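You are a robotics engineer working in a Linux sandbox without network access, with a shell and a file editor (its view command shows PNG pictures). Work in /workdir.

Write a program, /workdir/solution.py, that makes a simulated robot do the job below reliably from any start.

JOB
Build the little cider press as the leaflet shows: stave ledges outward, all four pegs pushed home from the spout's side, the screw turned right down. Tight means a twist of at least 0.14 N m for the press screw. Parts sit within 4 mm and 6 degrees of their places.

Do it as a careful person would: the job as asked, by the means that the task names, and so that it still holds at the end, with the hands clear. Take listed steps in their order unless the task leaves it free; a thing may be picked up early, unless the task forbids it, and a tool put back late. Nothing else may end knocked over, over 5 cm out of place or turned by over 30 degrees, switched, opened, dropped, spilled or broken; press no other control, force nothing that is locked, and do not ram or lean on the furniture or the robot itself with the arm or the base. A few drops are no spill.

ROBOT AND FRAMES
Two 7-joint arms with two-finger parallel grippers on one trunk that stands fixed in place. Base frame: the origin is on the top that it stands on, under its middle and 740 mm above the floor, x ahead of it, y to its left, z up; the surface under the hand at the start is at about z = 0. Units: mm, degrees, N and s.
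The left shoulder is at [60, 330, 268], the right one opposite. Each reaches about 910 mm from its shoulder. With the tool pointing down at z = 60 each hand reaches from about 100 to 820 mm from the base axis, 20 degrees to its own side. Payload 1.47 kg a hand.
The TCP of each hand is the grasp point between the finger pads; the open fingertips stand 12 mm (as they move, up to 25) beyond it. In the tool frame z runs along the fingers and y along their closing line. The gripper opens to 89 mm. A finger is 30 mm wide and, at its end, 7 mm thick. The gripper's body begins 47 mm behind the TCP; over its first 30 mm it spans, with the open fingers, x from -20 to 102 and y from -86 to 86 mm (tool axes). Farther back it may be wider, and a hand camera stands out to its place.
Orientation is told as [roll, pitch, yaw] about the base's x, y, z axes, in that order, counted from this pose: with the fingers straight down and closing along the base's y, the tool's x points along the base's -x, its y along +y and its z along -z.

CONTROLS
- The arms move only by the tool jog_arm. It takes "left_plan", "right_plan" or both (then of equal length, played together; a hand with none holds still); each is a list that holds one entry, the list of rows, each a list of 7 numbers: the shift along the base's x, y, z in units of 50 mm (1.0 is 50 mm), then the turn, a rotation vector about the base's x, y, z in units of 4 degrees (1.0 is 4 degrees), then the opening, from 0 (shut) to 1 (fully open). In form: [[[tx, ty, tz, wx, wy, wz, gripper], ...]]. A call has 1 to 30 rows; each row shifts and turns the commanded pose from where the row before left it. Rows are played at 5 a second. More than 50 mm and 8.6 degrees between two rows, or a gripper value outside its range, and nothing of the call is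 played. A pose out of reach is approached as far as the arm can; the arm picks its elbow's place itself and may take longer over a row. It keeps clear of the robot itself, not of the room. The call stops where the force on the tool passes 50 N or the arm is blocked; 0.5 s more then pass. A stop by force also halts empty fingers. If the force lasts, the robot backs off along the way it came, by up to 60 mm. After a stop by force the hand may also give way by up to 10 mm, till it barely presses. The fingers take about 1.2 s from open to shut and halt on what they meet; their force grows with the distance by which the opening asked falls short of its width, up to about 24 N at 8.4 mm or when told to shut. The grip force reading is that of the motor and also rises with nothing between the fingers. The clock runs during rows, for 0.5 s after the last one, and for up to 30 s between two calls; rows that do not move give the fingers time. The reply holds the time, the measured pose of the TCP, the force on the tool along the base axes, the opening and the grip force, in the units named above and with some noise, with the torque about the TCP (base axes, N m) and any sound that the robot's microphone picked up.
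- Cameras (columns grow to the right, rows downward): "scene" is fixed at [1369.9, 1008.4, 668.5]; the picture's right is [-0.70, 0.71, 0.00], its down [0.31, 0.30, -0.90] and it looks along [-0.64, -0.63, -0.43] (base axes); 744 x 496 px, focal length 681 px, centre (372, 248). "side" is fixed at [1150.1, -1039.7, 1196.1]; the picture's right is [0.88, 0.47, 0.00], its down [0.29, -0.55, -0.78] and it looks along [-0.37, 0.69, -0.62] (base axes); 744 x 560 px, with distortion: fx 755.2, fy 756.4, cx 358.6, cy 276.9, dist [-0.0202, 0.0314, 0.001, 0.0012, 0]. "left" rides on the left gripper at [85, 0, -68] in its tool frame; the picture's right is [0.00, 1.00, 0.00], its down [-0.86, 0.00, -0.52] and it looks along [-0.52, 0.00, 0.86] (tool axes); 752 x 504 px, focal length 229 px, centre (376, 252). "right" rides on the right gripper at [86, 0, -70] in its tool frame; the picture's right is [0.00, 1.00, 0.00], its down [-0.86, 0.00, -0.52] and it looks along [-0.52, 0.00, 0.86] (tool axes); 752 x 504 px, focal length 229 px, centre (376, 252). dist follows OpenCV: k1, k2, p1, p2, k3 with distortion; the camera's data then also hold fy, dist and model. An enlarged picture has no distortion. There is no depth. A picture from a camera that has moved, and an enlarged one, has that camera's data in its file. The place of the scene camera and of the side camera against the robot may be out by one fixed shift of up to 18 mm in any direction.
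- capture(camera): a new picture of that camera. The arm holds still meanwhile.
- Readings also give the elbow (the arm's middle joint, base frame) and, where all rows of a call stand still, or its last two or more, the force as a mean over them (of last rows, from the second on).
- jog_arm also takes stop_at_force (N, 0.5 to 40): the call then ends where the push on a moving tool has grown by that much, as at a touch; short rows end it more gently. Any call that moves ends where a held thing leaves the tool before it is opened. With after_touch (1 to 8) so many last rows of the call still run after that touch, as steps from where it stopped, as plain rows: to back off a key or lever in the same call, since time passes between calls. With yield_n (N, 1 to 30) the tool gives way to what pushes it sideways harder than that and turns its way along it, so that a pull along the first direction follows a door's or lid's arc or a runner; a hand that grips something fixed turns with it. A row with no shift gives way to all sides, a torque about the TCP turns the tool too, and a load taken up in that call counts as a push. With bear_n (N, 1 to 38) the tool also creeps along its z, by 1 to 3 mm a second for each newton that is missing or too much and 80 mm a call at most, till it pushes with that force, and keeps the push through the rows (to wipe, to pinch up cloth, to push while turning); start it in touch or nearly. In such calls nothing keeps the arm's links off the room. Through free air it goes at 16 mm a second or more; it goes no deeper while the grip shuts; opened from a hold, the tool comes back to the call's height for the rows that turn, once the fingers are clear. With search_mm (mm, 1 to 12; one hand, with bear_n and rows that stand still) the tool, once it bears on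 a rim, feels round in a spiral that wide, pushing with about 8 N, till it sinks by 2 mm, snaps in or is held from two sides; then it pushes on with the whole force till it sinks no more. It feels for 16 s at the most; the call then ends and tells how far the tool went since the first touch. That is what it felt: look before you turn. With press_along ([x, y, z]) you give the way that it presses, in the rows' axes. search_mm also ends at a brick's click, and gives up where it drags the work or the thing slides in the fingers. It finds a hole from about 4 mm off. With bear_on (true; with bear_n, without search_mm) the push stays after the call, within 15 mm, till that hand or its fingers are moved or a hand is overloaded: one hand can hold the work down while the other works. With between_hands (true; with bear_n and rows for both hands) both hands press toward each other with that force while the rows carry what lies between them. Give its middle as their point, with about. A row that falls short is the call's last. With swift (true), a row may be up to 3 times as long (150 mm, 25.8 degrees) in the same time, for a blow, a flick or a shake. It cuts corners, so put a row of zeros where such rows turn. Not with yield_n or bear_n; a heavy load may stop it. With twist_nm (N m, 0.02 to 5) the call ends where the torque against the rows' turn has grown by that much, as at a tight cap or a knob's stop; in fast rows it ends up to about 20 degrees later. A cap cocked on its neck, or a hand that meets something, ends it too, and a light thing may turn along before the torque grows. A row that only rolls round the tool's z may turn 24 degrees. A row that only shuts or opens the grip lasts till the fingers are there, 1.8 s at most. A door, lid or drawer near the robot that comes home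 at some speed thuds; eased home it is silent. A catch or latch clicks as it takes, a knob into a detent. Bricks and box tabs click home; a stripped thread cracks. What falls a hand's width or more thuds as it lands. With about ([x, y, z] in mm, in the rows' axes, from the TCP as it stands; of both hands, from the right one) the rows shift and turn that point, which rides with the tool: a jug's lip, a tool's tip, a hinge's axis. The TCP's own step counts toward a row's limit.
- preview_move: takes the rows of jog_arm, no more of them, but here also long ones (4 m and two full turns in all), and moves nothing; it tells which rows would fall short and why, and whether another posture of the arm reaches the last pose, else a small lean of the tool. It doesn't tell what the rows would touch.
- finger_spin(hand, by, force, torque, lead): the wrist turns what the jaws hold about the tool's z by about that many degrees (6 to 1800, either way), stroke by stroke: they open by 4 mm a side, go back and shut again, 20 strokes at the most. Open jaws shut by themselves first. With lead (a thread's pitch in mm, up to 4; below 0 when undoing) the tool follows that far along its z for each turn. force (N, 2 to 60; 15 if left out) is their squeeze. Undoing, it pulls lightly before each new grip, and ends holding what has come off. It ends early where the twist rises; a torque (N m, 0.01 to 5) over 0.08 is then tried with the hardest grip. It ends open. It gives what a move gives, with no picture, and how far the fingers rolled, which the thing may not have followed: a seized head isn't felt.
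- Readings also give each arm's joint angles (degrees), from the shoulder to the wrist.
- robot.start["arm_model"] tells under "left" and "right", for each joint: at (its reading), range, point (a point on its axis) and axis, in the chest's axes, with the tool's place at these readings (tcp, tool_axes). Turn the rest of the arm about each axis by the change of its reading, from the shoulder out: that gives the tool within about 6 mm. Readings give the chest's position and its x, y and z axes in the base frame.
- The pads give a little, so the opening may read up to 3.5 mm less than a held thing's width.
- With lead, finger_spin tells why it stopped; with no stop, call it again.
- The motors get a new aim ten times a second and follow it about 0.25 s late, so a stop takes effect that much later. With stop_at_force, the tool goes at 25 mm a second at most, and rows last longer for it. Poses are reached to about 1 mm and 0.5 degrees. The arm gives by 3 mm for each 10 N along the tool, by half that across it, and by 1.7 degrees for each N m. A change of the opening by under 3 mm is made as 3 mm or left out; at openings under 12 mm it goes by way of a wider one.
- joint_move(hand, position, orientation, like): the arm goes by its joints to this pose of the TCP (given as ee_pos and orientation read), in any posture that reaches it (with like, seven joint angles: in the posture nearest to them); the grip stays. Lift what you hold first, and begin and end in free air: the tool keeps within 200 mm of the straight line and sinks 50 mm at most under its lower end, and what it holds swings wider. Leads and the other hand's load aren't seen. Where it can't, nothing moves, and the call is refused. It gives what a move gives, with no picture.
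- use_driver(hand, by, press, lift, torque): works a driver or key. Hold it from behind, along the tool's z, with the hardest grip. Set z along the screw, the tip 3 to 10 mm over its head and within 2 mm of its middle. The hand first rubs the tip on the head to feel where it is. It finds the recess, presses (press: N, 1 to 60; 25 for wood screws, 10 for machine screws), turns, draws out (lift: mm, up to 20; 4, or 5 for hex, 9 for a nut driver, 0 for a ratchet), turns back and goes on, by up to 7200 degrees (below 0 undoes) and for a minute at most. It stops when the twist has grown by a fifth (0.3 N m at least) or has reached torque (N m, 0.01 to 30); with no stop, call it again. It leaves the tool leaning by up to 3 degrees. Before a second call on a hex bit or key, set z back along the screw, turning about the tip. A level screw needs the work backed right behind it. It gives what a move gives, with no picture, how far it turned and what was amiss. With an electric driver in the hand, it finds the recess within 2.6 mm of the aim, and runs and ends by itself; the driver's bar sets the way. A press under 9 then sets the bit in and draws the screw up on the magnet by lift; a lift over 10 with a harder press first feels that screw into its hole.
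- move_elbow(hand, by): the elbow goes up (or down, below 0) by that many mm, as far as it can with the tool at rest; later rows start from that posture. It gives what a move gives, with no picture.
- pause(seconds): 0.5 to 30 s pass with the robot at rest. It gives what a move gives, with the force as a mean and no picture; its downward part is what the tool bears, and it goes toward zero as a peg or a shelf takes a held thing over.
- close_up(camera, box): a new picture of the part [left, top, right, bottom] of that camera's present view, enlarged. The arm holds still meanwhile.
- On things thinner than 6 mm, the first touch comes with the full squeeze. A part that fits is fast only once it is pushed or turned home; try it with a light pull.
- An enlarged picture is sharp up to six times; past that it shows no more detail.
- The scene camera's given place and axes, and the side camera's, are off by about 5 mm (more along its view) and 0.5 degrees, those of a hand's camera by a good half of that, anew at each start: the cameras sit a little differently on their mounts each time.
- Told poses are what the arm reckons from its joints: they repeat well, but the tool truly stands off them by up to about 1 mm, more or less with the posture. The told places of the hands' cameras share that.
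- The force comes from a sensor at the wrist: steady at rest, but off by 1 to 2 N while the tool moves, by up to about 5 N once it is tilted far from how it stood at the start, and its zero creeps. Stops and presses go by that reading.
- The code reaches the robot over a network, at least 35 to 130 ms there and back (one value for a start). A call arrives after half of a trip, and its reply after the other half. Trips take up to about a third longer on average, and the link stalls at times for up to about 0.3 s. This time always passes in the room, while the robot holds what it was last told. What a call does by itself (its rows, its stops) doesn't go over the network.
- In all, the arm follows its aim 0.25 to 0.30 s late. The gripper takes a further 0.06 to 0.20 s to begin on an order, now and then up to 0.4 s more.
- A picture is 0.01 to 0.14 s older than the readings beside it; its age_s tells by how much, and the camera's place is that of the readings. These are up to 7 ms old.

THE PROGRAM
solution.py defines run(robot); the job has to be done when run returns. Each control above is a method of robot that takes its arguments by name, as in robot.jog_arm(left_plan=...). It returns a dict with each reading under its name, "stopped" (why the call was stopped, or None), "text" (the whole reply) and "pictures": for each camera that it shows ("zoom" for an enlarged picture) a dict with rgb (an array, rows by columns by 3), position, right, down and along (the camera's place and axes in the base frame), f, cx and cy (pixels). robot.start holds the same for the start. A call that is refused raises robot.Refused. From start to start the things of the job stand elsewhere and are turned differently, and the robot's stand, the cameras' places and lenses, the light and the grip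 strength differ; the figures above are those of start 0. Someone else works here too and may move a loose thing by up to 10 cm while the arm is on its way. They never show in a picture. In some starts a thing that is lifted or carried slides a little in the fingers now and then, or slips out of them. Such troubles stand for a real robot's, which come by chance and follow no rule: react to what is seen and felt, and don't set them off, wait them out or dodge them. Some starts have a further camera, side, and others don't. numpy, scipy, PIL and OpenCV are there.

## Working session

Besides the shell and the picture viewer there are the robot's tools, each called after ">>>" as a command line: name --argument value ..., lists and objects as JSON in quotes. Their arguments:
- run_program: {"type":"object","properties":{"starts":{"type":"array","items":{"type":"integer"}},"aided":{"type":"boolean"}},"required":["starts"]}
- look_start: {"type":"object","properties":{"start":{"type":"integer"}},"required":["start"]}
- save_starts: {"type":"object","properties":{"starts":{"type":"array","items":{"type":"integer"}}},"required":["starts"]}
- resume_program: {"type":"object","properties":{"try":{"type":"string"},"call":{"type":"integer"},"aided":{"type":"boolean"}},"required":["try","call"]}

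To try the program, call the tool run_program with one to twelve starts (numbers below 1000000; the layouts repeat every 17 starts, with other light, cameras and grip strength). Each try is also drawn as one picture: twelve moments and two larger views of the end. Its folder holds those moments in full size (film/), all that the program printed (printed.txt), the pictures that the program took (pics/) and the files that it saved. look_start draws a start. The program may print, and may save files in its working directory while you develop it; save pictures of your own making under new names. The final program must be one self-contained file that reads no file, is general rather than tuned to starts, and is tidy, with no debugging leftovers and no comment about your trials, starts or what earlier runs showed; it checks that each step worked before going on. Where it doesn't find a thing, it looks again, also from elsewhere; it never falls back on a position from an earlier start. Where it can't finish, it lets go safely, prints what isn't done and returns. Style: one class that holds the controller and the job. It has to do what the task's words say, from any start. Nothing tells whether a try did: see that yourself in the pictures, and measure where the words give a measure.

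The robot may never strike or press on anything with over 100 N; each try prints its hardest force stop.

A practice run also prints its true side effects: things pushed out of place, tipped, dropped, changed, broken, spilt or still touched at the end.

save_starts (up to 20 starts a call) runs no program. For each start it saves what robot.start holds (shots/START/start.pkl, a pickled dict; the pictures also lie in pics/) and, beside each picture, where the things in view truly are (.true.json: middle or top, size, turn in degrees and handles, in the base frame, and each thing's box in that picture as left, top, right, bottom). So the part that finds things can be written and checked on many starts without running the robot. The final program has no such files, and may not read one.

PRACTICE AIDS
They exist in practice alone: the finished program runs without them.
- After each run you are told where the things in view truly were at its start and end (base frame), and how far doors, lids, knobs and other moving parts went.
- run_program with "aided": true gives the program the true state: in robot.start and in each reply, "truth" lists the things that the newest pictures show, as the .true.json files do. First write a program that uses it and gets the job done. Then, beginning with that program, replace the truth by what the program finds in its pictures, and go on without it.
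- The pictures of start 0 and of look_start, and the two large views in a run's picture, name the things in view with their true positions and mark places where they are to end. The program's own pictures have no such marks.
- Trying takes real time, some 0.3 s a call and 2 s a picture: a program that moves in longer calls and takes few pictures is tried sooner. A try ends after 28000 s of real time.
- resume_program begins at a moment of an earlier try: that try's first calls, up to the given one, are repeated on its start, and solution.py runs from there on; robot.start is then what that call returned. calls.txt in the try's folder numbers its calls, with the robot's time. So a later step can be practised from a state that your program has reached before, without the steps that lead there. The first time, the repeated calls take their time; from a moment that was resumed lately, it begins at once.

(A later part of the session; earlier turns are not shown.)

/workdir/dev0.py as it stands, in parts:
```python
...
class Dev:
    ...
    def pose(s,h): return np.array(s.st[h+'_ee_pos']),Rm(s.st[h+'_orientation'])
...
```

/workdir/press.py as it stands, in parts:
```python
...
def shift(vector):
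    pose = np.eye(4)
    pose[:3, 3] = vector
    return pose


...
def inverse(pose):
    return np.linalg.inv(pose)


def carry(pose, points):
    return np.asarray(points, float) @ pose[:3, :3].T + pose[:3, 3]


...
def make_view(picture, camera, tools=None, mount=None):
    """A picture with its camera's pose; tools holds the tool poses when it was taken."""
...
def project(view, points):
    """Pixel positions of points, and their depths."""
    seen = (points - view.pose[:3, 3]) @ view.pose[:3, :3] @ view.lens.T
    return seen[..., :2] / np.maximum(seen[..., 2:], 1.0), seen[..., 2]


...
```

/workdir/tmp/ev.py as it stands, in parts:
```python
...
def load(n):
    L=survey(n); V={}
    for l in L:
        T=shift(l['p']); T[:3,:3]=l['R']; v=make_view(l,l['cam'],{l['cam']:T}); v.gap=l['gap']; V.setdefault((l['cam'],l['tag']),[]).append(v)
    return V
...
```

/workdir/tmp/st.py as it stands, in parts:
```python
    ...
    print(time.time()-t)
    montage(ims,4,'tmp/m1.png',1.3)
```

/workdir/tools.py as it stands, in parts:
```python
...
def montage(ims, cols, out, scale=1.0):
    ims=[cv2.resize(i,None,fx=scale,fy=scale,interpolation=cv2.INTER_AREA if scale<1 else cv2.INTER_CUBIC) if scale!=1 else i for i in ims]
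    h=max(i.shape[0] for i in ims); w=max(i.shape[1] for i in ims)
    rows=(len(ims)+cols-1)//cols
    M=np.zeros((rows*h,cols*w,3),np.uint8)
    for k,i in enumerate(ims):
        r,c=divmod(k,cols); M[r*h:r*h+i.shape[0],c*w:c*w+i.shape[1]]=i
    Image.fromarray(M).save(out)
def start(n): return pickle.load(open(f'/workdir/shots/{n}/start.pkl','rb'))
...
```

```bash
cd /workdir; cat src/b_vision.py; cat src/c_finding.py
```

```text
# ------------------------------------------------------------------------------- views

def make_view(picture, camera, tools=None, mount=None):
    """A picture with its camera's pose; tools holds the tool poses when it was taken."""
    u, _, vt = np.linalg.svd(np.array([picture["right"], picture["down"], picture["along"]]).T)
    told = shift(picture["position"])
    told[:3, :3] = u @ vt
    lens = np.array([[picture["f"], 0, picture["cx"] - 0.5],
                     [0, picture["f"], picture["cy"] - 0.5], [0, 0, 1]])
    image = cv2.GaussianBlur(np.asarray(picture["rgb"], np.float32), (0, 0), 0.7)
    return SimpleNamespace(camera=camera, told=told, pose=told if mount is None else told @ mount,
                           lens=lens, image=image, tools=tools)


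def project(view, points):
    """Pixel positions of points, and their depths."""
    seen = (points - view.pose[:3, 3]) @ view.pose[:3, :3] @ view.lens.T
    return seen[..., :2] / np.maximum(seen[..., 2:], 1.0), seen[..., 2]


def in_frame(view, pixels, depths, border=4):
    height, width = view.image.shape[:2]
    return ((pixels > border) & (pixels < [width - border, height - border])).all(-1) & (depths > 20)


def pose_in(view, part):
    return view.tools[part.hand] @ part.pose if part.hand else part.pose


def edges_in(view, part, others=()):
    """The part's edge samples that the view should show: their indices and base positions."""
    pose, eye = pose_in(view, part), view.pose[:3, 3]
    index = visible_edges(part.shape, carry(inverse(pose), eye))
    points = carry(pose, part.shape.points[index])
    shown = in_frame(view, *project(view, points))
    for other in others:
        if other is part or not shown.any():
            continue
        back = inverse(pose_in(view, other))
        own, own_eye = carry(back, points), carry(back, eye)
        rays = unit(own - own_eye)
        near = shown & (np.linalg.norm(np.cross(rays, other.shape.middle - own_eye), axis=1)
                        < other.shape.radius)
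        shown[near] = ~hidden(other.shape, own_eye, own[near])
    return index[shown], points[shown]


def match_edges(view, points, tangents, reach):
    """Looks across each edge sample, within about reach pixels, for an edge in the picture.

    Returns the directions looked along, the offsets found (pixels) and their weights.
    """
    pixels = project(view, points)[0]
    along = unit(project(view, points + 0.1 * tangents)[0] - pixels)
    across = np.c_[-along[:, 1], along[:, 0]]
    half = np.ceil(max(3, 2.5 * reach))
    offsets = np.arange(-half - 1, half + 1.01, 0.5)
    profile = 0
    for slide in (-1.5, 0, 1.5):
        where = ((pixels + slide * along)[:, None] + offsets[:, None] * across[:, None]).astype(np.float32)
        profile = profile + cv2.remap(view.image, where, None, cv2.INTER_LINEAR,
                                      borderMode=cv2.BORDER_REPLICATE) / 3
    change, offsets = profile[:, 4:] - profile[:, :-4], offsets[2:-2]
    slope = np.linalg.norm(change, axis=2)
    contrast = np.linalg.norm(change / (profile[:, 4:] + profile[:, :-4] + 30), axis=2)
    peak = np.zeros(slope.shape, bool)
    peak[:, 1:-1] = (slope[:, 1:-1] >= slope[:, :-2]) & (slope[:, 1:-1] > slope[:, 2:])
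    merit = (peak * (contrast > 0.012) * contrast / (contrast + 0.05)
             * np.exp(-0.5 * (offsets / reach) ** 2))
    rows, best = np.arange(len(points)), merit.argmax(1).clip(1, len(offsets) - 2)
    before, at, after = (slope[rows, best + k] for k in (-1, 0, 1))
    refinement = 0.25 * (before - after) / np.minimum(before - 2 * at + after, -1e-9)
    return across, offsets[best] + refinement.clip(-0.5, 0.5), merit[rows, best]


def edge_residuals(view, part, index, reach):
    """Per sample: base position, the direction (per mm) it is measured in, error (mm), weight."""
    pose = pose_in(view, part)
    points = carry(pose, part.shape.points[index])
    pixels, depths = project(view, points)
    scale = view.lens[0, 0] / np.median(depths)
    across, offsets, weights = match_edges(view, points, part.shape.tangents[index] @ pose[:3, :3].T,
                                           max(reach * scale, 0.8))
    gradients = np.stack([((project(view, points + 0.01 * axis)[0] - pixels) * across).sum(1)
                          for axis in np.eye(3)], 1) / (0.01 * scale)
    return points, gradients, offsets / scale, weights


def support(part, views, others=()):
    """How well the pictures show the part's edges where its pose puts them, from 0 to 1."""
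    total, count = 0.0, 0
    for view in views:
        index = edges_in(view, part, others)[0]
        if len(index):
            total += edge_residuals(view, part, index, 0.6)[3].sum()
            count += len(index)
    return total / (count + 20)


def small_motion(step, about):
    return shift(step[:3]) @ turn(step[3:], about)


def fit(views, parts, reaches, others=(), cameras=()):
    """Moves parts, and corrects cameras, until model edges lie on the pictures' edges.

    parts lists (part, slack) and cameras lists (views, slack); the views of one entry share
    one correction. A slack gives the expected error in own axes: three shifts, three turns.
    """
    slack = np.maximum(np.array([s for _, s in [*parts, *cameras]], float).ravel(), 1e-4)
    moved = np.zeros(len(slack))
    blockers = [part for part, _ in parts] + list(others)
    shown = {}
    for round_, reach in enumerate(reaches):
        jacobians, errors, weights = [], [], []
        for (v, view), (p, (part, _)) in itertools.product(enumerate(views), enumerate(parts)):
            if round_ % 3 == 0:
                shown[v, p] = edges_in(view, part, blockers)[0]
            if not len(shown[v, p]):
                continue
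            points, gradients, error, weight = edge_residuals(view, part, shown[v, p], reach)
            jacobian = np.zeros((len(points), len(slack)))
            frames = [(p, pose_in(view, part) @ shift(part.shape.middle), 1)]
            frames += [(len(parts) + c, view.pose, -1) for c, (group, _) in enumerate(cameras)
                       if any(view is member for member in group)]
            for column, frame, sign in frames:
                turning = np.radians(np.cross(points - frame[:3, 3], gradients))
                jacobian[:, 6 * column:6 * column + 6] = sign * np.c_[gradients @ frame[:3, :3],
                                                                      turning @ frame[:3, :3]]
            jacobians.append(jacobian)
            errors.append(error)
            weights.append(weight)
        if not jacobians:
            return
        jacobian, error, weight = (np.concatenate(x) for x in (jacobians, errors, weights))
        step = np.zeros(len(slack))
        for _ in range(5):
            robust = weight / (0.3 + reach) ** 2 / (1 + ((error - jacobian @ step) / (0.6 * reach)) ** 2)
            step = np.linalg.solve(jacobian.T @ (jacobian * robust[:, None]) + np.diag(slack ** -2),
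                                   jacobian.T @ (robust * error) - moved / slack ** 2)
        moved += step
        for (part, _), own in zip(parts, step.reshape(-1, 6)):
            part.pose = part.pose @ small_motion(own, part.shape.middle)
        for (group, _), own in zip(cameras, step.reshape(-1, 6)[len(parts):]):
            for view in group:
                view.pose = view.pose @ small_motion(own, np.zeros(3))


# ------------------------------------------------------------------------------ stereo

def smooth_costs(costs, step_cost=0.12, jump_cost=1.6):
    """Semi-global matching along rows and columns."""
    total = np.zeros_like(costs)
    for axis in (0, 1):
        lines, sums = np.ascontiguousarray(np.moveaxis(costs, axis, 0)), np.moveaxis(total, axis, 0)
        for order in (range(len(lines)), reversed(range(len(lines)))):
            path = np.zeros_like(lines[0])
            for k in order:
                best = np.minimum(path, jump_cost)
                np.minimum(best[:, 1:], path[:, :-1] + step_cost, out=best[:, 1:])
                np.minimum(best[:, :-1], path[:, 1:] + step_cost, out=best[:, :-1])
                path = best + lines[k]
                sums[k] += path
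                path -= path.min(1, keepdims=True)
    return total


def stereo(views, top=285.0, levels=120):
    """Points seen in the first view, by sweeping level planes through all the views.

    Each point comes with its colour and with whether it is sure and lies on an edge.
    """
    first = views[0]
    eye, size = first.pose[:3, 3], first.image.shape[1::-1]
    greys = [np.log(view.image @ np.float32([0.35, 0.45, 0.2]) + 12) for view in views]
    details = [cv2.GaussianBlur(g, (0, 0), 0.6) - cv2.GaussianBlur(g, (0, 0), 2.2) for g in greys]
    halve = lambda image: cv2.resize(image, (size[0] // 2, size[1] // 2), interpolation=cv2.INTER_AREA)
    pool = lambda image: cv2.blur(halve(image), (3, 3))
    back = first.pose[:3, :3] @ np.linalg.inv(first.lens)
    nearness = np.linspace(1 / (eye[2] + 15), 1 / (eye[2] - top), levels)
    energy, costs = pool(details[0] ** 2), []
    for plane in [1 / (eye[2] + 740), *nearness]:
        mismatch = []
        for view, detail in zip(views[1:], details[1:]):
            warp = (view.lens @ view.pose[:3, :3].T
                    @ (np.eye(3) - np.outer(eye - view.pose[:3, 3], plane * Z)) @ back)
            seen = cv2.warpPerspective(detail, warp, size, flags=cv2.INTER_LINEAR | cv2.WARP_INVERSE_MAP)
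            mismatch.append(1 - (2 * pool(seen * details[0]) + 4e-5) / (energy + pool(seen ** 2) + 1e-4))
        costs.append(0.3 * (np.minimum(mismatch[0], mismatch[2]) + np.minimum(mismatch[1], mismatch[3]))
                     + 0.1 * sum(mismatch))
    costs = np.stack(costs, -1)
    total = smooth_costs(costs)
    best = total.argmin(-1)
    within, best = (best > 1) & (best < levels), best.clip(2, levels - 1)
    before, at, after = (np.take_along_axis(costs, best[..., None] + k, -1)[..., 0] for k in (-1, 0, 1))
    exact = best - 1 + np.clip(0.5 * (before - after) / np.maximum(before - 2 * at + after, 1e-6), -0.7, 0.7)
    drop = 1 / (nearness[0] + exact * (nearness[1] - nearness[0]))
    rows, columns = np.indices(best.shape)
    rays = np.stack([2 * columns + 0.5, 2 * rows + 0.5, np.ones(best.shape)], -1) @ back.T
    points = eye - rays * (drop / rays[..., 2])[..., None]
    sure = within & (cv2.blur(at, (3, 3)) < 0.5)
    cv2.filterSpeckles(patches := np.where(sure, best, 0).astype(np.int16), 0, 40, 2)
    tones = np.uint8(np.clip(45 * np.log(cv2.GaussianBlur(first.image, (0, 0), 0.8) + 12), 0, 255))
    edge = halve(cv2.Canny(tones, 7, 14, L2gradient=True)) > 0
    return SimpleNamespace(view=first, views=views, points=points, sure=patches > 0, edge=edge,
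                           colours=halve(first.image))


# ----------------------------------------------------------------------- finding parts

def level_scan(scan):
    """Shifts a scan made with an uncorrected camera so that the table lies at z = 0."""
    heights = scan.points[..., 2][scan.sure]
    counts, bounds = np.histogram(heights, np.arange(-15, 16))
    table = bounds[ndimage.gaussian_filter1d(counts * 1.0, 1.5).argmax()] + 0.5
    scan.points = scan.points - table * Z
    return -table


def tone_mask(scan, tone):
    """Where the picture has the colour of a dark or a light part, judged against the table."""
    table = np.median(scan.colours[scan.sure & (abs(scan.points[..., 2]) < 4)], axis=0)
    ratio = np.log((scan.colours + 8) / (table + 8))
    brightness, redness = ratio[..., :2].mean(-1), ratio[..., 0] - ratio[..., 1]
    if tone == "dark":
        return (brightness < -0.95) | ((brightness < -0.6) & (redness > -0.05))
    if tone == "light":
        return (brightness > -0.8) & (abs(redness) < 0.17)
    return np.ones(brightness.shape, bool)


def edge_maps(scan, bins=8):
    """Per direction, how near each pixel of the scan is to a clear edge that runs that way."""
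    image = np.log(scan.view.image + 15)
    dx, dy = cv2.Sobel(image, -1, 1, 0, scale=0.25), cv2.Sobel(image, -1, 0, 1, scale=0.25)
    maps = []
    for angle in np.arange(bins) * np.pi / bins:
        across = np.linalg.norm(dy * np.cos(angle) - dx * np.sin(angle), axis=2)
        along = np.linalg.norm(dx * np.cos(angle) + dy * np.sin(angle), axis=2)
        clear = cv2.GaussianBlur(np.maximum(across - 1.5 * along, 0), (0, 0), 0.8)
        near = cv2.GaussianBlur(cv2.dilate(clear / (clear + 0.12), np.ones((2, 2))), (0, 0), 1.3)
        maps.append(cv2.resize(near, scan.sure.shape[::-1], interpolation=cv2.INTER_AREA))
    return np.array(maps)


def likeness(scan, wanted, shape, poses, count):
    """How well many poses of a shape agree with a scan's depths, colours and edges."""
    eye, (height, width) = scan.view.pose[:3, 3], scan.sure.shape
    rotations, places = poses[:, :3, :3], poses[:, :3, 3]
    lens = np.diag([0.5, 0.5, 1]) @ scan.view.lens @ scan.view.pose[:3, :3].T
    to_image = np.float32(lens @ rotations).transpose(0, 2, 1)
    origin = np.float32((places - eye) @ lens.T)[:, None]
    towards_eye = np.float32(unit(np.einsum("nd,ndk->nk", eye - places, rotations) - shape.middle))
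    depths = np.float32(np.where(scan.sure, (scan.points - eye) @ lens[2], np.nan))

    def look_up(points):
        seen = np.float32(points) @ to_image + origin
        pixels = seen[..., :2] / seen[..., 2:]
        column, row = np.int32(pixels + 0.25).transpose(2, 0, 1)
        inside = (column > 0) & (column < width) & (row > 0) & (row < height)
        row, column = row * inside, column * inside
        return pixels, (row, column), inside, depths[row, column] - seen[..., 2]

    rng = np.random.default_rng(1)
    some = rng.permutation(len(shape.skin))[:count]
    _, where, inside, behind = look_up(shape.skin[some])
    facing = np.maximum(towards_eye @ np.float32(shape.skin_normals[some]).T, 0)
    closeness = 1 / (1 + (behind / 7) ** 2)
    agrees = np.nan_to_num(np.where(behind < 0, closeness, 1.6 * closeness - 0.6), nan=0.25)
    agrees = np.where(wanted[where], agrees, np.minimum(agrees, 0) - 0.3 * ~(behind < -8))
    skin = (agrees * facing * inside).sum(1) / facing.sum(1)

    some = np.concatenate([visible_edges(shape, shape.middle + 400 * direction)
                           for direction in towards_eye[rng.choice(len(poses), 5)]])
    some = rng.permutation(np.unique(some))[:count]
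    pixels, where, inside, behind = look_up(shape.points[some])
    along = look_up(shape.points[some] + shape.tangents[some])[0] - pixels
    direction = np.int32(np.arctan2(along[..., 1], along[..., 0]) * 8 / np.pi + 16.5) % 8
    facing = np.einsum("nd,mkd->knm", towards_eye, np.float32(shape.normals[some]))
    shown = np.where(shape.smooth[some], abs(facing.mean(0)) < 0.3, facing.max(0) > 0.1)
    found = scan.edges[(direction, *where)] * np.nan_to_num(1 / (1 + (behind / 15) ** 2), nan=0.3)
    return skin + 2 * (found * shown * inside).sum(1) / (shown.sum(1) + 3)


def distinct(poses, scores, shape, limit, share=1):
    """The best poses; at most share of them, turned differently, lie at one place."""
    order = np.argsort(-scores)
    middles = poses[:, :3, 3] + poses[:, :3, :3] @ shape.middle
    crowd, kept = np.zeros(len(poses)), []
    while len(order) and len(kept) < limit:
        kept.append(order[0])
        near = order[np.linalg.norm(middles[order] - middles[order[0]], axis=1) < 12]
        alike = np.linalg.norm(poses[near, :3, :3] - poses[order[0], :3, :3], axis=(1, 2)) < 0.15
        crowd[near] += 1 + share * alike
        order = order[crowd[order] < share]
    return poses[kept], scores[kept]


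def propose(scan, name, wanted, rest, rng, limit):
    """Likely poses of a part in one way of resting, by a random search that narrows down."""
    shape, lookalikes = KINDS[name].shape, KINDS[name].lookalikes
    anchors = scan.points[wanted & scan.sure & (scan.points[..., 2] > 6)]
    if len(anchors) < 20:
        return []
    tops = shape.skin[shape.skin_normals @ rest[2, :3] > 0.6]
    poses = np.tile(rest, (40000, 1, 1))
    poses[:, :3, :3] = Rotation.from_rotvec(rng.uniform(0, 7, (len(poses), 1)) * Z).as_matrix() @ rest[:3, :3]
    poses[:, :3, 3] = (rng.choice(anchors, len(poses))
                       - np.einsum("nij,nj->ni", poses[:, :3, :3], rng.choice(tops, len(poses))))
    underside = poses[:, 2, 3] + (shape.cloud @ rest[2, :3]).min()
    poses = poses[(underside > -8) & (underside < 75)]
    if len(poses) < 20:
        return []
    scores = likeness(scan, wanted, shape, poses, 50)
    levers = np.maximum((shape.cloud @ rest[:3, :3].T).std(0), 3)
    tipping = 0.5 if rest[2, 2] < 0.5 else KINDS[name].lean / 8
    sway = np.array([tipping, tipping, 1]) / np.hypot(levers[:2].max(), [levers[2], levers[2], levers[:2].min()])
    spins = np.array([np.eye(4)] * (2 * len(lookalikes) + 1) + [t for t in lookalikes if t[2, 2] > 0])
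    for chains, spread in ((12, 7), (10, 6), (8, 4), (6, 4), (4, 3), (3, 2), (2, 2), (2, 1.2), (1, 0.8)):
        best, _ = distinct(poses, scores, shape, chains * limit, (chains + 1) // 2)
        tries = 240 // chains
        poses = np.repeat(best, tries, axis=0) @ rng.choice(spins, len(best) * tries)
        sizes = spread * rng.uniform(0.1, 1.2, (len(poses), 1))
        middles = poses[:, :3, 3] + poses[:, :3, :3] @ shape.middle
        middles += rng.normal(size=middles.shape) * sizes * [1, 1, 0.5]
        turns = Rotation.from_rotvec(rng.normal(size=middles.shape) * sizes * sway).as_matrix()
        poses[:, :3, :3] = turns @ poses[:, :3, :3]
        poses[:, :3, 3] = middles - poses[:, :3, :3] @ shape.middle
        poses[::tries] = best
        scores = likeness(scan, wanted, shape, poses, 400 // min(chains, 3))
        winners = scores.reshape(-1, tries).argmax(1) + np.arange(0, len(scores), tries)
        poses, scores = poses[winners], scores[winners]
    return list(zip(*distinct(poses, scores, shape, limit)))


def unexplained(scan, parts):
    """Where the scan shows something other than the given parts."""
    result = np.ones(scan.sure.shape, bool)
    for part in parts:
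        near = np.linalg.norm(scan.points - middle(part), axis=-1) < part.shape.radius + 5
        result[near] &= depth_inside(part.shape, carry(inverse(part.pose), scan.points[near])) < -3.5
    return result


def overlap(part, other):
    """Whether two parts would pass through each other."""
    if np.linalg.norm(middle(part) - middle(other)) > part.shape.radius + other.shape.radius:
        return False
    return any((depth_inside(a.shape, carry(inverse(a.pose) @ b.pose, b.shape.skin[::5])) > -0.5).mean() > 0.12
               for a, b in ((part, other), (other, part)))


def slack_of(part, size=1.0):
    """How far a first guess of the part's pose may be out; round parts are not spun."""
    tilt = KINDS[part.name].lean if part.pose[2, 2] > 0.995 else 4
    return size * np.array([3, 3, 3, tilt, tilt, 0 if part.name in ("peg", "plate") else 6])


def best_lookalike(part, views, others, reaches=(1.5, 1, 0.7, 0.5)):
    """Gives the part the pose, of those that look alike, that the pictures support best."""
    choices = [make_part(part.name, part.pose @ t) for t in [np.eye(4), *KINDS[part.name].lookalikes]]
    others = [other for other in others if other is not part]
    choices = sorted(choices, key=lambda choice: -support(choice, views, others))[:3]
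    for choice in choices:
        fit(views, [(choice, slack_of(choice, 0.5))], reaches, others)
    supports = [support(choice, views, others) for choice in choices]
    part.pose = choices[np.argmax(supports)].pose
    return max(supports)


def find(scans, name, count, known, rng):
    """Up to count parts of a kind that the scans show besides the known parts."""
    found = []
    views = [view for scan in scans for view in scan.views]
    for _ in range(4):
        candidates = []
        for scan in scans:
            wanted = tone_mask(scan, KINDS[name].tone) & unexplained(scan, known + found)
            for rest in KINDS[name].rests:
                candidates += propose(scan, name, wanted, rest, rng, count - len(found) + 2)
        checked = []
        for pose, score in sorted(candidates, key=lambda c: -c[1])[:3 * (count - len(found)) + 3]:
            part = make_part(name, pose)
            if score < 0.7 or any(overlap(part, other) for other in known + found):
                continue
            fit(views, [(part, slack_of(part))], (3, 2, 1.5, 1, 0.7, 0.5), known + found)
            part.score, part.support = score, support(part, views, known + found)
            checked.append(part)
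        for part in sorted(checked, key=lambda p: -p.support - 0.2 * p.score):
            if len(found) < count and not any(overlap(part, other) for other in known + found):
                part.support = best_lookalike(part, views, known + found)
                if part.support > 0.3:
                    found.append(part)
        if len(found) == count:
            break
    return found
```

```bash
cd /workdir; cat dev0.py; cat dev1.py; cat tools.py; cat tmp/ev.py
```

```text
import numpy as np, pickle, time, os
from scipy.spatial.transform import Rotation as Rot
R0=np.diag([-1.,1,-1])
def Rm(rpy): return Rot.from_euler('xyz',rpy,degrees=True).as_matrix()@R0
def rpy(R): return Rot.from_matrix(R@R0.T).as_euler('xyz',degrees=True)
def rv(v): return Rot.from_rotvec(v,degrees=True).as_matrix()
class Dev:
    def __init__(s,robot):
        s.r=robot; s.st=robot.start; s.log=[]; s.grip={'left':1,'right':1}
    def pose(s,h): return np.array(s.st[h+'_ee_pos']),Rm(s.st[h+'_orientation'])
    def go(s,h,p=None,R=None,g=None,step=45,ang=8,**kw):
        p0,Ra=s.pose(h)
        p=p0 if p is None else np.array(p,float); R=Ra if R is None else R
        if g is not None: s.grip[h]=g
        w=Rot.from_matrix(R@Ra.T).as_rotvec(degrees=True); d=p-p0
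        n=int(max(1,np.ceil(np.linalg.norm(d)/step),np.ceil(np.linalg.norm(w)/ang)))
        rows=[[*(d/n/50),*(w/n/4),s.grip[h]]]*n
        for i in range(0,n,30):
            s.st=s.r.jog_arm(**{h+'_plan':[[list(map(float,x)) for x in rows[i:i+30]]]},**kw)
            if s.st['stopped']: print('stopped',s.st['stopped']); break
        q,Q=s.pose(h)
        return np.round(q-p,2),np.round(Rot.from_matrix(Q@R.T).as_rotvec(degrees=True),2)
    def settle(s): s.st=s.r.pause(seconds=0.5)
    def shot(s,h,tag,target=None,rad=None,box=None):
        p,R=s.pose(h) if h in('left','right') else (None,None)
        if target is not None:
            if h in('left','right'):
                c=p+R@np.array([85.5,0,-69]); A=R@np.array([[0,1,0],[-.8566,0,-.516],[-.516,0,.8566]]).T; f,cx,cy,W,H=228.7,376,252,752,504
            else:
                k=s.r.start['pictures'][h]; c=k['position'];A=np.array([k['right'],k['down'],k['along']]).T;f,cx,cy=k['f'],k['cx'],k['cy'];H,W=k['rgb'].shape[:2]
            v=A.T@(np.array(target)-c); u=np.array([cx,cy])+f*v[:2]/v[2]; r=f*rad*np.linalg.norm(v)/v[2]**2
            box=[int(max(0,u[0]-r*1.49)),int(max(0,u[1]-r)),int(min(W,u[0]+r*1.49)),int(min(H,u[1]+r))]
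        t=time.time()
        pic=s.r.capture(camera=h)['pictures'][h] if box is None else s.r.close_up(camera=h,box=box)['pictures']['zoom']
        pic=dict(pic); pic.update(cam=h,tag=tag,p=p,R=R,box=box,gap=s.st.get(h+'_finger_gap'),q=s.st.get(h+'_joint angles'))
        s.log.append(pic); return pic
    def aim(s,target,dist,az,el,row=150):
        """tool pose such that the camera looks at the target from azimuth az (heading of the view), el degrees below level"""
        own=np.degrees(np.arctan2(.8566,.516))-np.degrees(np.arctan2(row-252,228.7))
        R=rv([0,0,az])@rv([0,el-own,0])@R0
        d=np.array([np.cos(np.radians(az))*np.cos(np.radians(el)),np.sin(np.radians(az))*np.cos(np.radians(el)),-np.sin(np.radians(el))])
        return np.array(target)-dist*d-R@np.array([85.5,0,-69]),R
    def save(s,name='log.pkl'): pickle.dump(s.log,open(name,'wb'))
from dev0 import *
def frame(p=(0,0,0),R=np.eye(3)):
    T=np.eye(4); T[:3,:3]=R; T[:3,3]=p; return T
class Dev1(Dev):
    def fk(s,h,q):
        m=s.r.start['arm_model'][h]; T=frame(s.r.start['chest position']); P=[];A=[]
        for a,p,d in zip(m['axis'],m['point'],np.array(q)-m['at']):
            a=np.array(a)/np.linalg.norm(a); p=np.array(p); P.append(T[:3,:3]@p+T[:3,3]); A.append(T[:3,:3]@a)
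            R=cv2.Rodrigues(a*np.radians(d))[0]; T=T@frame(p-R@p,R)
        return T@frame(m['tcp'],np.array(m['tool_axes']).T),np.array(P),np.array(A)
    def ik(s,h,p,R):
        m=s.r.start['arm_model'][h]; lo,hi=np.array(m['range']).T; best=None
        sg=1 if h=='right' else -1
        az=np.degrees(np.arctan2(p[1]-m['point'][0][1],p[0]-60))
        for j7 in(-120,0,120):
            q=np.array([sg*az,10,0,90,0,80,j7],float)
            for it in range(60):
                T,P,A=s.fk(h,q); e=np.r_[(p-T[:3,3])/300,cv2.Rodrigues(R@T[:3,:3].T)[0].ravel()]
                J=np.c_[np.cross(A,T[:3,3]-P)/300,A].T; Ji=J.T@np.linalg.inv(J@J.T+1e-4*np.eye(6))
                g=-np.radians(q)*[0,0,.3,0,.1,0,.0]
                d=np.degrees(Ji@e+(np.eye(7)-Ji@J)@g*(it<45)); q=np.clip(q+d*min(1,25/(1e-9+abs(d).max())),lo+6,hi-6)
            if np.linalg.norm(e)<2e-3:
                c=np.abs(q-s.st[h+'_joint angles']).sum()+2*abs(q[2])+abs(q[4])
                if best is None or c<best[0]: best=(c,q)
        return None if best is None else best[1]
    def jm(s,h,p,R):
        p=np.array(p,float); q=s.ik(h,p,R)
        if q is None: print('no ik',p); return False
        t=s.st['clock']
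        try: s.st=s.r.joint_move(hand=h,position=list(map(float,p)),orientation=list(map(float,rpy(R))),like=list(map(float,q)))
        except s.r.Refused as e: print('refused',e); return False
        a,B=s.pose(h)
        print('jm',h,(a-p).round(1),Rot.from_matrix(B@R.T).as_rotvec(degrees=True).round(2),(s.st[h+'_joint angles']-q).round(0),q.round(),round(s.st['clock']-t,1),s.st['stopped'])
        return True
    def row(s,h,d=(0,0,0),w=(0,0,0),g=None,n=1,still=0,**kw):
        if g is not None: s.grip[h]=g
        rows=[[*(np.array(d)/n/50),*(np.array(w)/n/4),s.grip[h]]]*n+[[0]*6+[s.grip[h]]]*still
        s.st=s.r.jog_arm(**{h+'_plan':[[list(map(float,x)) for x in rows]]},**kw)
    def show(s,h,tag=''):
        t=s.st; print(tag,t['clock'],t[h+'_ee_pos'],t[h+'_orientation'],'F',t.get(h+'_mean force',t[h+'_ft_force']),t[h+'_ft_torque'],'gap',t[h+'_finger_gap'],t[h+'_grasp_force'],str(t['stopped'])[:30],[l[:150] for l in t['text'].split('\n') if not l.startswith(('left_','right_','clock','chest','left joints','right joints','stopped in'))])
import cv2
import numpy as np, cv2, pickle, json, glob, os
from PIL import Image
def montage(ims, cols, out, scale=1.0):
    ims=[cv2.resize(i,None,fx=scale,fy=scale,interpolation=cv2.INTER_AREA if scale<1 else cv2.INTER_CUBIC) if scale!=1 else i for i in ims]
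    h=max(i.shape[0] for i in ims); w=max(i.shape[1] for i in ims)
    rows=(len(ims)+cols-1)//cols
    M=np.zeros((rows*h,cols*w,3),np.uint8)
    for k,i in enumerate(ims):
        r,c=divmod(k,cols); M[r*h:r*h+i.shape[0],c*w:c*w+i.shape[1]]=i
    Image.fromarray(M).save(out)
def start(n): return pickle.load(open(f'/workdir/shots/{n}/start.pkl','rb'))
def survey(n):
    L=pickle.load(open(glob.glob(f'/workdir/runs/01[01]_start{34+n}/log.pkl')[0],'rb'))
    for l in L: l['rgb']=cv2.imdecode(l['rgb'],1)
    return L
def truth(n):
    T={}
    for f in glob.glob(f'/workdir/shots/{n%17}/pics/*.true.json'):
        for t in json.load(open(f))['things']: T[(t['name'],tuple(t['centre']))]=t
    return list(T.values())
def overlay(view,parts,others=(),gamma=.75,colors=None):
    import press as p
    im=(255*(np.clip(view.image,0,255)/255.)**gamma).astype(np.uint8).copy()
    for k,part in enumerate(parts):
        P=p.edges_in(view,part,list(parts)+list(others))[1]
        for u in p.project(view,P)[0]: cv2.circle(im,tuple(int(round(x*16)) for x in u),11,(0,255,255) if colors is None else colors[k],-1,cv2.LINE_AA,4)
    return im
def heat(z): return np.ascontiguousarray(cv2.applyColorMap(np.clip((z+15)*255/140,0,255).astype(np.uint8),cv2.COLORMAP_TURBO)[...,::-1])
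from tools import *; import time,sys
from press import *
def eul(T): return np.round(T[:3,3],1).tolist(),np.round(Rotation.from_matrix(T[:3,:3]).as_euler('ZYX',degrees=True),1).tolist()
def load(n):
    L=survey(n); V={}
    for l in L:
        T=shift(l['p']); T[:3,:3]=l['R']; v=make_view(l,l['cam'],{l['cam']:T}); v.gap=l['gap']; V.setdefault((l['cam'],l['tag']),[]).append(v)
    return V
def scan_of(views):
    s=stereo(views); s.edges=edge_maps(s); return s
def calibrate(V,rng):
    s=scan_of(V['left','bed']); dz=level_scan(s)
    for v in V['left','bed']+V['left','cal']: v.pose=shift(dz*Z)@v.pose
    bed=find([s],'bed',1,[],rng)[0]
    bed.pose=shift([*bed.pose[:2,3],0])@turn(heading(bed.pose[:3,0])*Z)
    M={}
    for h,tags in(('left',('bed','cal')),('right',('mat','cal'))):
        W=[v for t in tags for v in V[h,t]][2:]
        m=inverse(W[0].told)@W[0].pose
        if h=='right':
            dz=level_scan(scan_of(V['right','mat'])); m=inverse(W[0].told)@shift(dz*Z)@W[0].told
        for v in W: v.pose=v.told@m
        b=make_part('bed',bed.pose)
        fit(W,[(b,[5,5,0,0,0,3])],(4,3,3,2,1.5,1,.7,.5,.4,.3),cameras=[(W,[3,3,3,.4,.4,.4])])
        M[h]=inverse(W[0].told)@W[0].pose; M[h+'bed']=b; M[h+'sup']=support(b,W)
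        for (c,t),vs in V.items():
            if c==h:
                for v in vs: v.pose=v.told@M[h]
        if h=='left': bed=b
    return bed,M
if __name__=='__main__':
  for n in map(int,sys.argv[1:]):
    t=time.time(); V=load(n); rng=np.random.default_rng(0); bed,M=calibrate(V,rng)
    print(n,'bed',eul(bed.pose),'R-L',np.round(M['rightbed'].pose[:2,3]-bed.pose[:2,3],2),round(M['leftsup'],2),round(M['rightsup'],2),eul(M['left']),eul(M['right']))
    SL=[scan_of(V['left',t]) for t in('far','near','bed')]; SR=[scan_of(V['right','mat'])]
    known=[bed]; T=truth(n)
    for name,c,S in(('plate',1,SL),('beam',1,SL),('upright',2,SL),('peg',4,SL),('stave',10,SR),('hoop',1,SR),('screw',1,SR)):
        t0=time.time(); F=find(S,name,c,known,rng); known+=F; out=[]
        for f in F:
            ts=[t for t in T if name in t['name']]; e=''
            if ts:
                tr=min(ts,key=lambda t:np.linalg.norm(middle(f)-t['centre'])); d=np.linalg.norm(middle(f)-tr['centre'])
                if name!='peg' or d<12: e=f'd{d:.1f}'
                if name=='upright': e+=f" t{angle_between(f.pose[:3,2],Z):.0f}/{tr['tilt']}"
                if name=='stave': e+=f"y{(heading(f.pose[:3,0])-tr['yaw']+180)%360-180:.0f}"
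                if name=='hoop': e+=f"y{(heading(f.pose[:3,0])-tr['yaw']+90)%180-90:.0f}"
            out.append(f'{f.score:.1f}/{f.support:.2f} {e}')
        print('  ',name,len(F),f'{time.time()-t0:.0f}s',' | '.join(out))
    pickle.dump(([(p.name,p.pose) for p in known],M['left'],M['right']),open(f'tmp/found{n}.pkl','wb'))
    montage([overlay(s.view,known) for s in SL[:2]+SR],3,f'tmp/f{n}.png',.85)
```

View /workdir/start0/pics/000_scene.png

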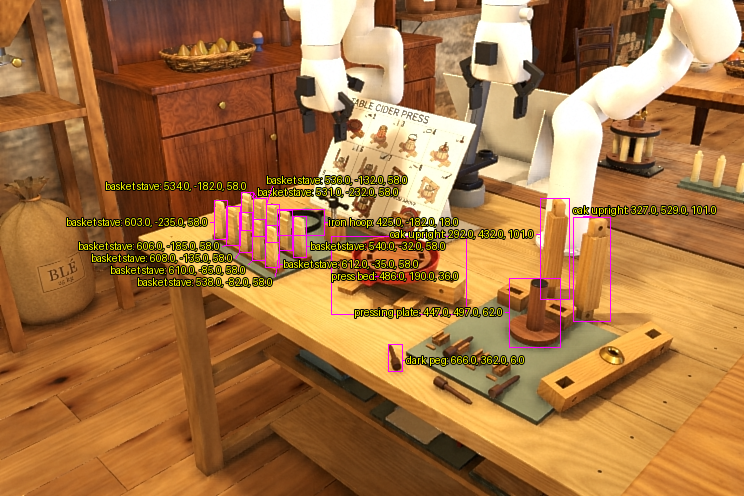

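View /workdir/start0/pics/000_side.png

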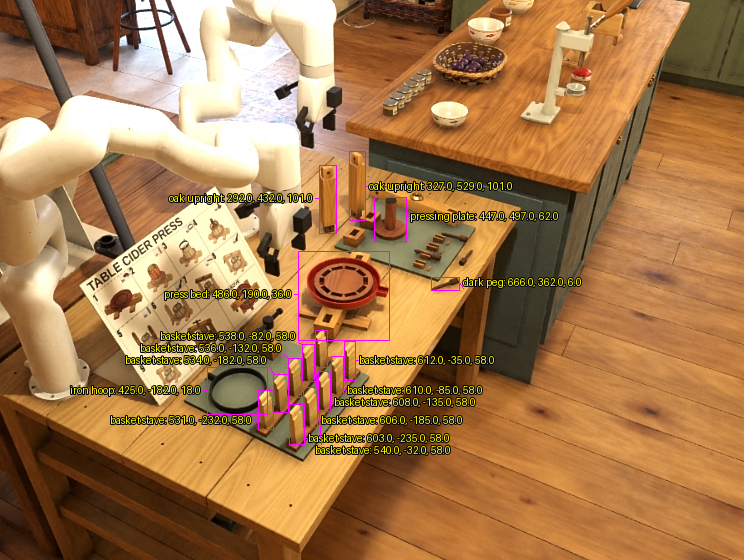

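```bash
cd /workdir; cat solution.py | head -60; cat > tmp/a.py <<'E'
from tools import *
L=pickle.load(open('runs/012_start37/log.pkl','rb'))
print([(l['tag'],l['rgb'].shape, l.get('lp'),l.get('lg')) for l in L])
s=start(0); print(s['arm_model']['left']); print(s['arm_model']['right']); print([k for k in s])
E
./p tmp/a.py
```

```text
import sys; sys.path.insert(0,'/workdir')
from dev1 import *
def run(robot):
    d=Dev1(robot); np.set_printoptions(precision=2,suppress=True,linewidth=200)
    m=robot.start['arm_model']['left']; print(np.array(m['range']).T); print(np.c_[m['point'],m['axis']]); print(m['at'],m['tcp'])
    for h in('left','right'):
        p,R=d.pose(h); d.go(h,[p[0],p[1],max(p[2],350)])
    d.jm('right',[350,-480,360],rv([0,0,150])@R0)
    h='left'; R=rv([0,0,140])@R0; p=np.array([470,200,300.]); d.jm(h,p,R); d.settle()
    def err(tag):
        a,B=d.pose(h); print(tag,a-p,Rot.from_matrix(B@R.T).as_rotvec(degrees=True),end=' | ')
    err('jm'); print()
    for dv,kw in [([0,0,-5],{})]*5+[([0,0,-5],dict(stop_at_force=5))]*5+[([0,0,0],{})]*2+[([.2,0,0],{})]*6+[([.3,0,-2],{})]*4+[([0,0,-1],{})]*4+[([0,0,30],{}),([0,0,-30],{})]*2:
        p+=dv; d.row(h,dv,**kw); err(f'{dv} {len(kw)}'); d.settle(); err(''); print()
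    d.jm('left',[450,150,330],rv([0,0,180])@R0)
    d.jm('right',[480,-230,330],rv([0,0,90])@rv([0,-55,0])@R0)
    for yaw in(180,90):
        d.jm('left',[450,150,330],rv([0,0,yaw])@R0)
        for g in(1,.1):
            d.row('left',g=g,still=3); d.shot('right','grip',target=[450,150,420],rad=130); l=d.log[-1]; l['lp'],l['lR']=d.pose('left'); l['lg']=d.st['left_finger_gap']
    d.save()
[('grip', (504, 752, 3), array([449.8, 149.7, 330.3]), 88.8), ('grip', (504, 752, 3), array([449.9, 149.7, 330.2]), 9.6), ('grip', (504, 752, 3), array([449.9, 149.8, 329.9]), 88.8), ('grip', (504, 752, 3), array([449.9, 149.8, 329.9]), 7.9)]
{'at': [55.08, -47.14, -30.19, 125.55, -21.8, 96.9, -149.28], 'range': [[-175.0, 175.0], [-116.0, 118.0], [-175.0, 175.0], [-3.0, 181.0], [-175.0, 175.0], [-95.0, 178.0], [-175.0, 175.0]], 'point': [[60.0, 330.0, 0.0], [60.0, 330.0, 0.0], [-62.9, 506.1, 199.4], [-23.6, 495.9, 232.6], [275.9, 351.2, 345.1], [275.9, 351.2, 345.1], [341.2, 312.4, 248.1]], 'axis': [[0.0, 0.0, -1.0], [0.82, 0.5724, 0.0], [0.4196, -0.601, -0.6803], [0.513, 0.7753, -0.3686], [-0.8532, 0.5075, -0.12], [0.5112, 0.8595, 0.0002], [0.0, -0.0002, 1.0]], 'slides': [False, False, False, False, False, False, False], 'tcp': [341.2, 312.4, 98.3], 'tool_axes': [[-1.0, 0.0003, 0.0], [0.0003, 1.0, 0.0002], [0.0, 0.0002, -1.0]]}
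{'at': [25.92, 4.94, 11.57, 102.66, -1.01, 72.56, -142.3], 'range': [[-175.0, 175.0], [-116.0, 118.0], [-175.0, 175.0], [-3.0, 181.0], [-175.0, 175.0], [-95.0, 178.0], [-175.0, 175.0]], 'point': [[60.0, -330.0, 0.0], [60.0, -330.0, 0.0], [82.7, -319.0, 291.9], [124.2, -287.1, 287.5], [401.7, -73.9, 258.4], [401.7, -73.9, 258.4], [461.7, -27.4, 161.3]], 'axis': [[0.0, 0.0, 1.0], [-0.4371, 0.8994, 0.0], [0.0775, 0.0377, 0.9963], [-0.608, 0.7938, 0.0173], [0.754, 0.584, -0.3008], [-0.6122, 0.7907, 0.0005], [-0.0012, -0.0004, -1.0]], 'slides': [False, False, False, False, False, False, False], 'tcp': [461.5, -27.5, 11.5], 'tool_axes': [[-1.0, -0.0009, 0.0012], [-0.0009, 1.0, -0.0004], [-0.0012, -0.0004, -1.0]]}
['stopped', 'text', 'clock', 'left_ee_pos', 'left_orientation', 'left_ft_force', 'left_ft_torque', 'left_finger_gap', 'left_grasp_force', 'left_joint angles', 'left_elbow', 'right_ee_pos', 'right_orientation', 'right_ft_force', 'right_ft_torque', 'right_finger_gap', 'right_grasp_force', 'right_joint angles', 'right_elbow', 'chest position', 'chest axes', 'pictures', 'arm_model']
```

```bash
cd /workdir; cat > tmp/a.py <<'E'
from tools import *
from press import *
L=pickle.load(open('runs/012_start37/log.pkl','rb'))
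ims=[]
for l in L:
    v=make_view(l,'right'); T=shift(l['lp']); T[:3,:3]=l['lR']
    im=np.ascontiguousarray(l['rgb'])
    # grid in the plane facing the camera
    e=carry(inverse(T),v.pose[:3,3]); ax=0 if abs(e[1])>abs(e[0]) else 1
    for a in range(-100,121,20):
        P=np.zeros((2,3)); P[:,ax]=a; P[:,2]=[30,-200]; u=project(v,carry(T,P))[0]
        cv2.line(im,tuple(np.int32(u[0])),tuple(np.int32(u[1])),(0,255,0) if a else (255,0,0),1); cv2.putText(im,str(a),tuple(np.int32(u[0])+[-10,12]),0,.35,(0,255,255),1)
    for z in range(-200,31,20):
        P=np.zeros((2,3)); P[:,ax]=[-100,120]; P[:,2]=z; u=project(v,carry(T,P))[0]
        cv2.line(im,tuple(np.int32(u[0])),tuple(np.int32(u[1])),(0,255,0) if z else (255,0,0),1); cv2.putText(im,str(z),tuple(np.int32(u[0])),0,.35,(0,255,255),1)
    ims.append(im[:,120:640]); print(e)
montage(ims,2,'tmp/m1.png',1.3)
E
./p tmp/a.py
```

```text
[ 30.84759309 486.3         30.05388495]
[ 30.74776777 486.3         29.95371057]
[486.40061265 -29.89783629  30.50120316]
[486.40061265 -29.89783629  30.50120316]
```

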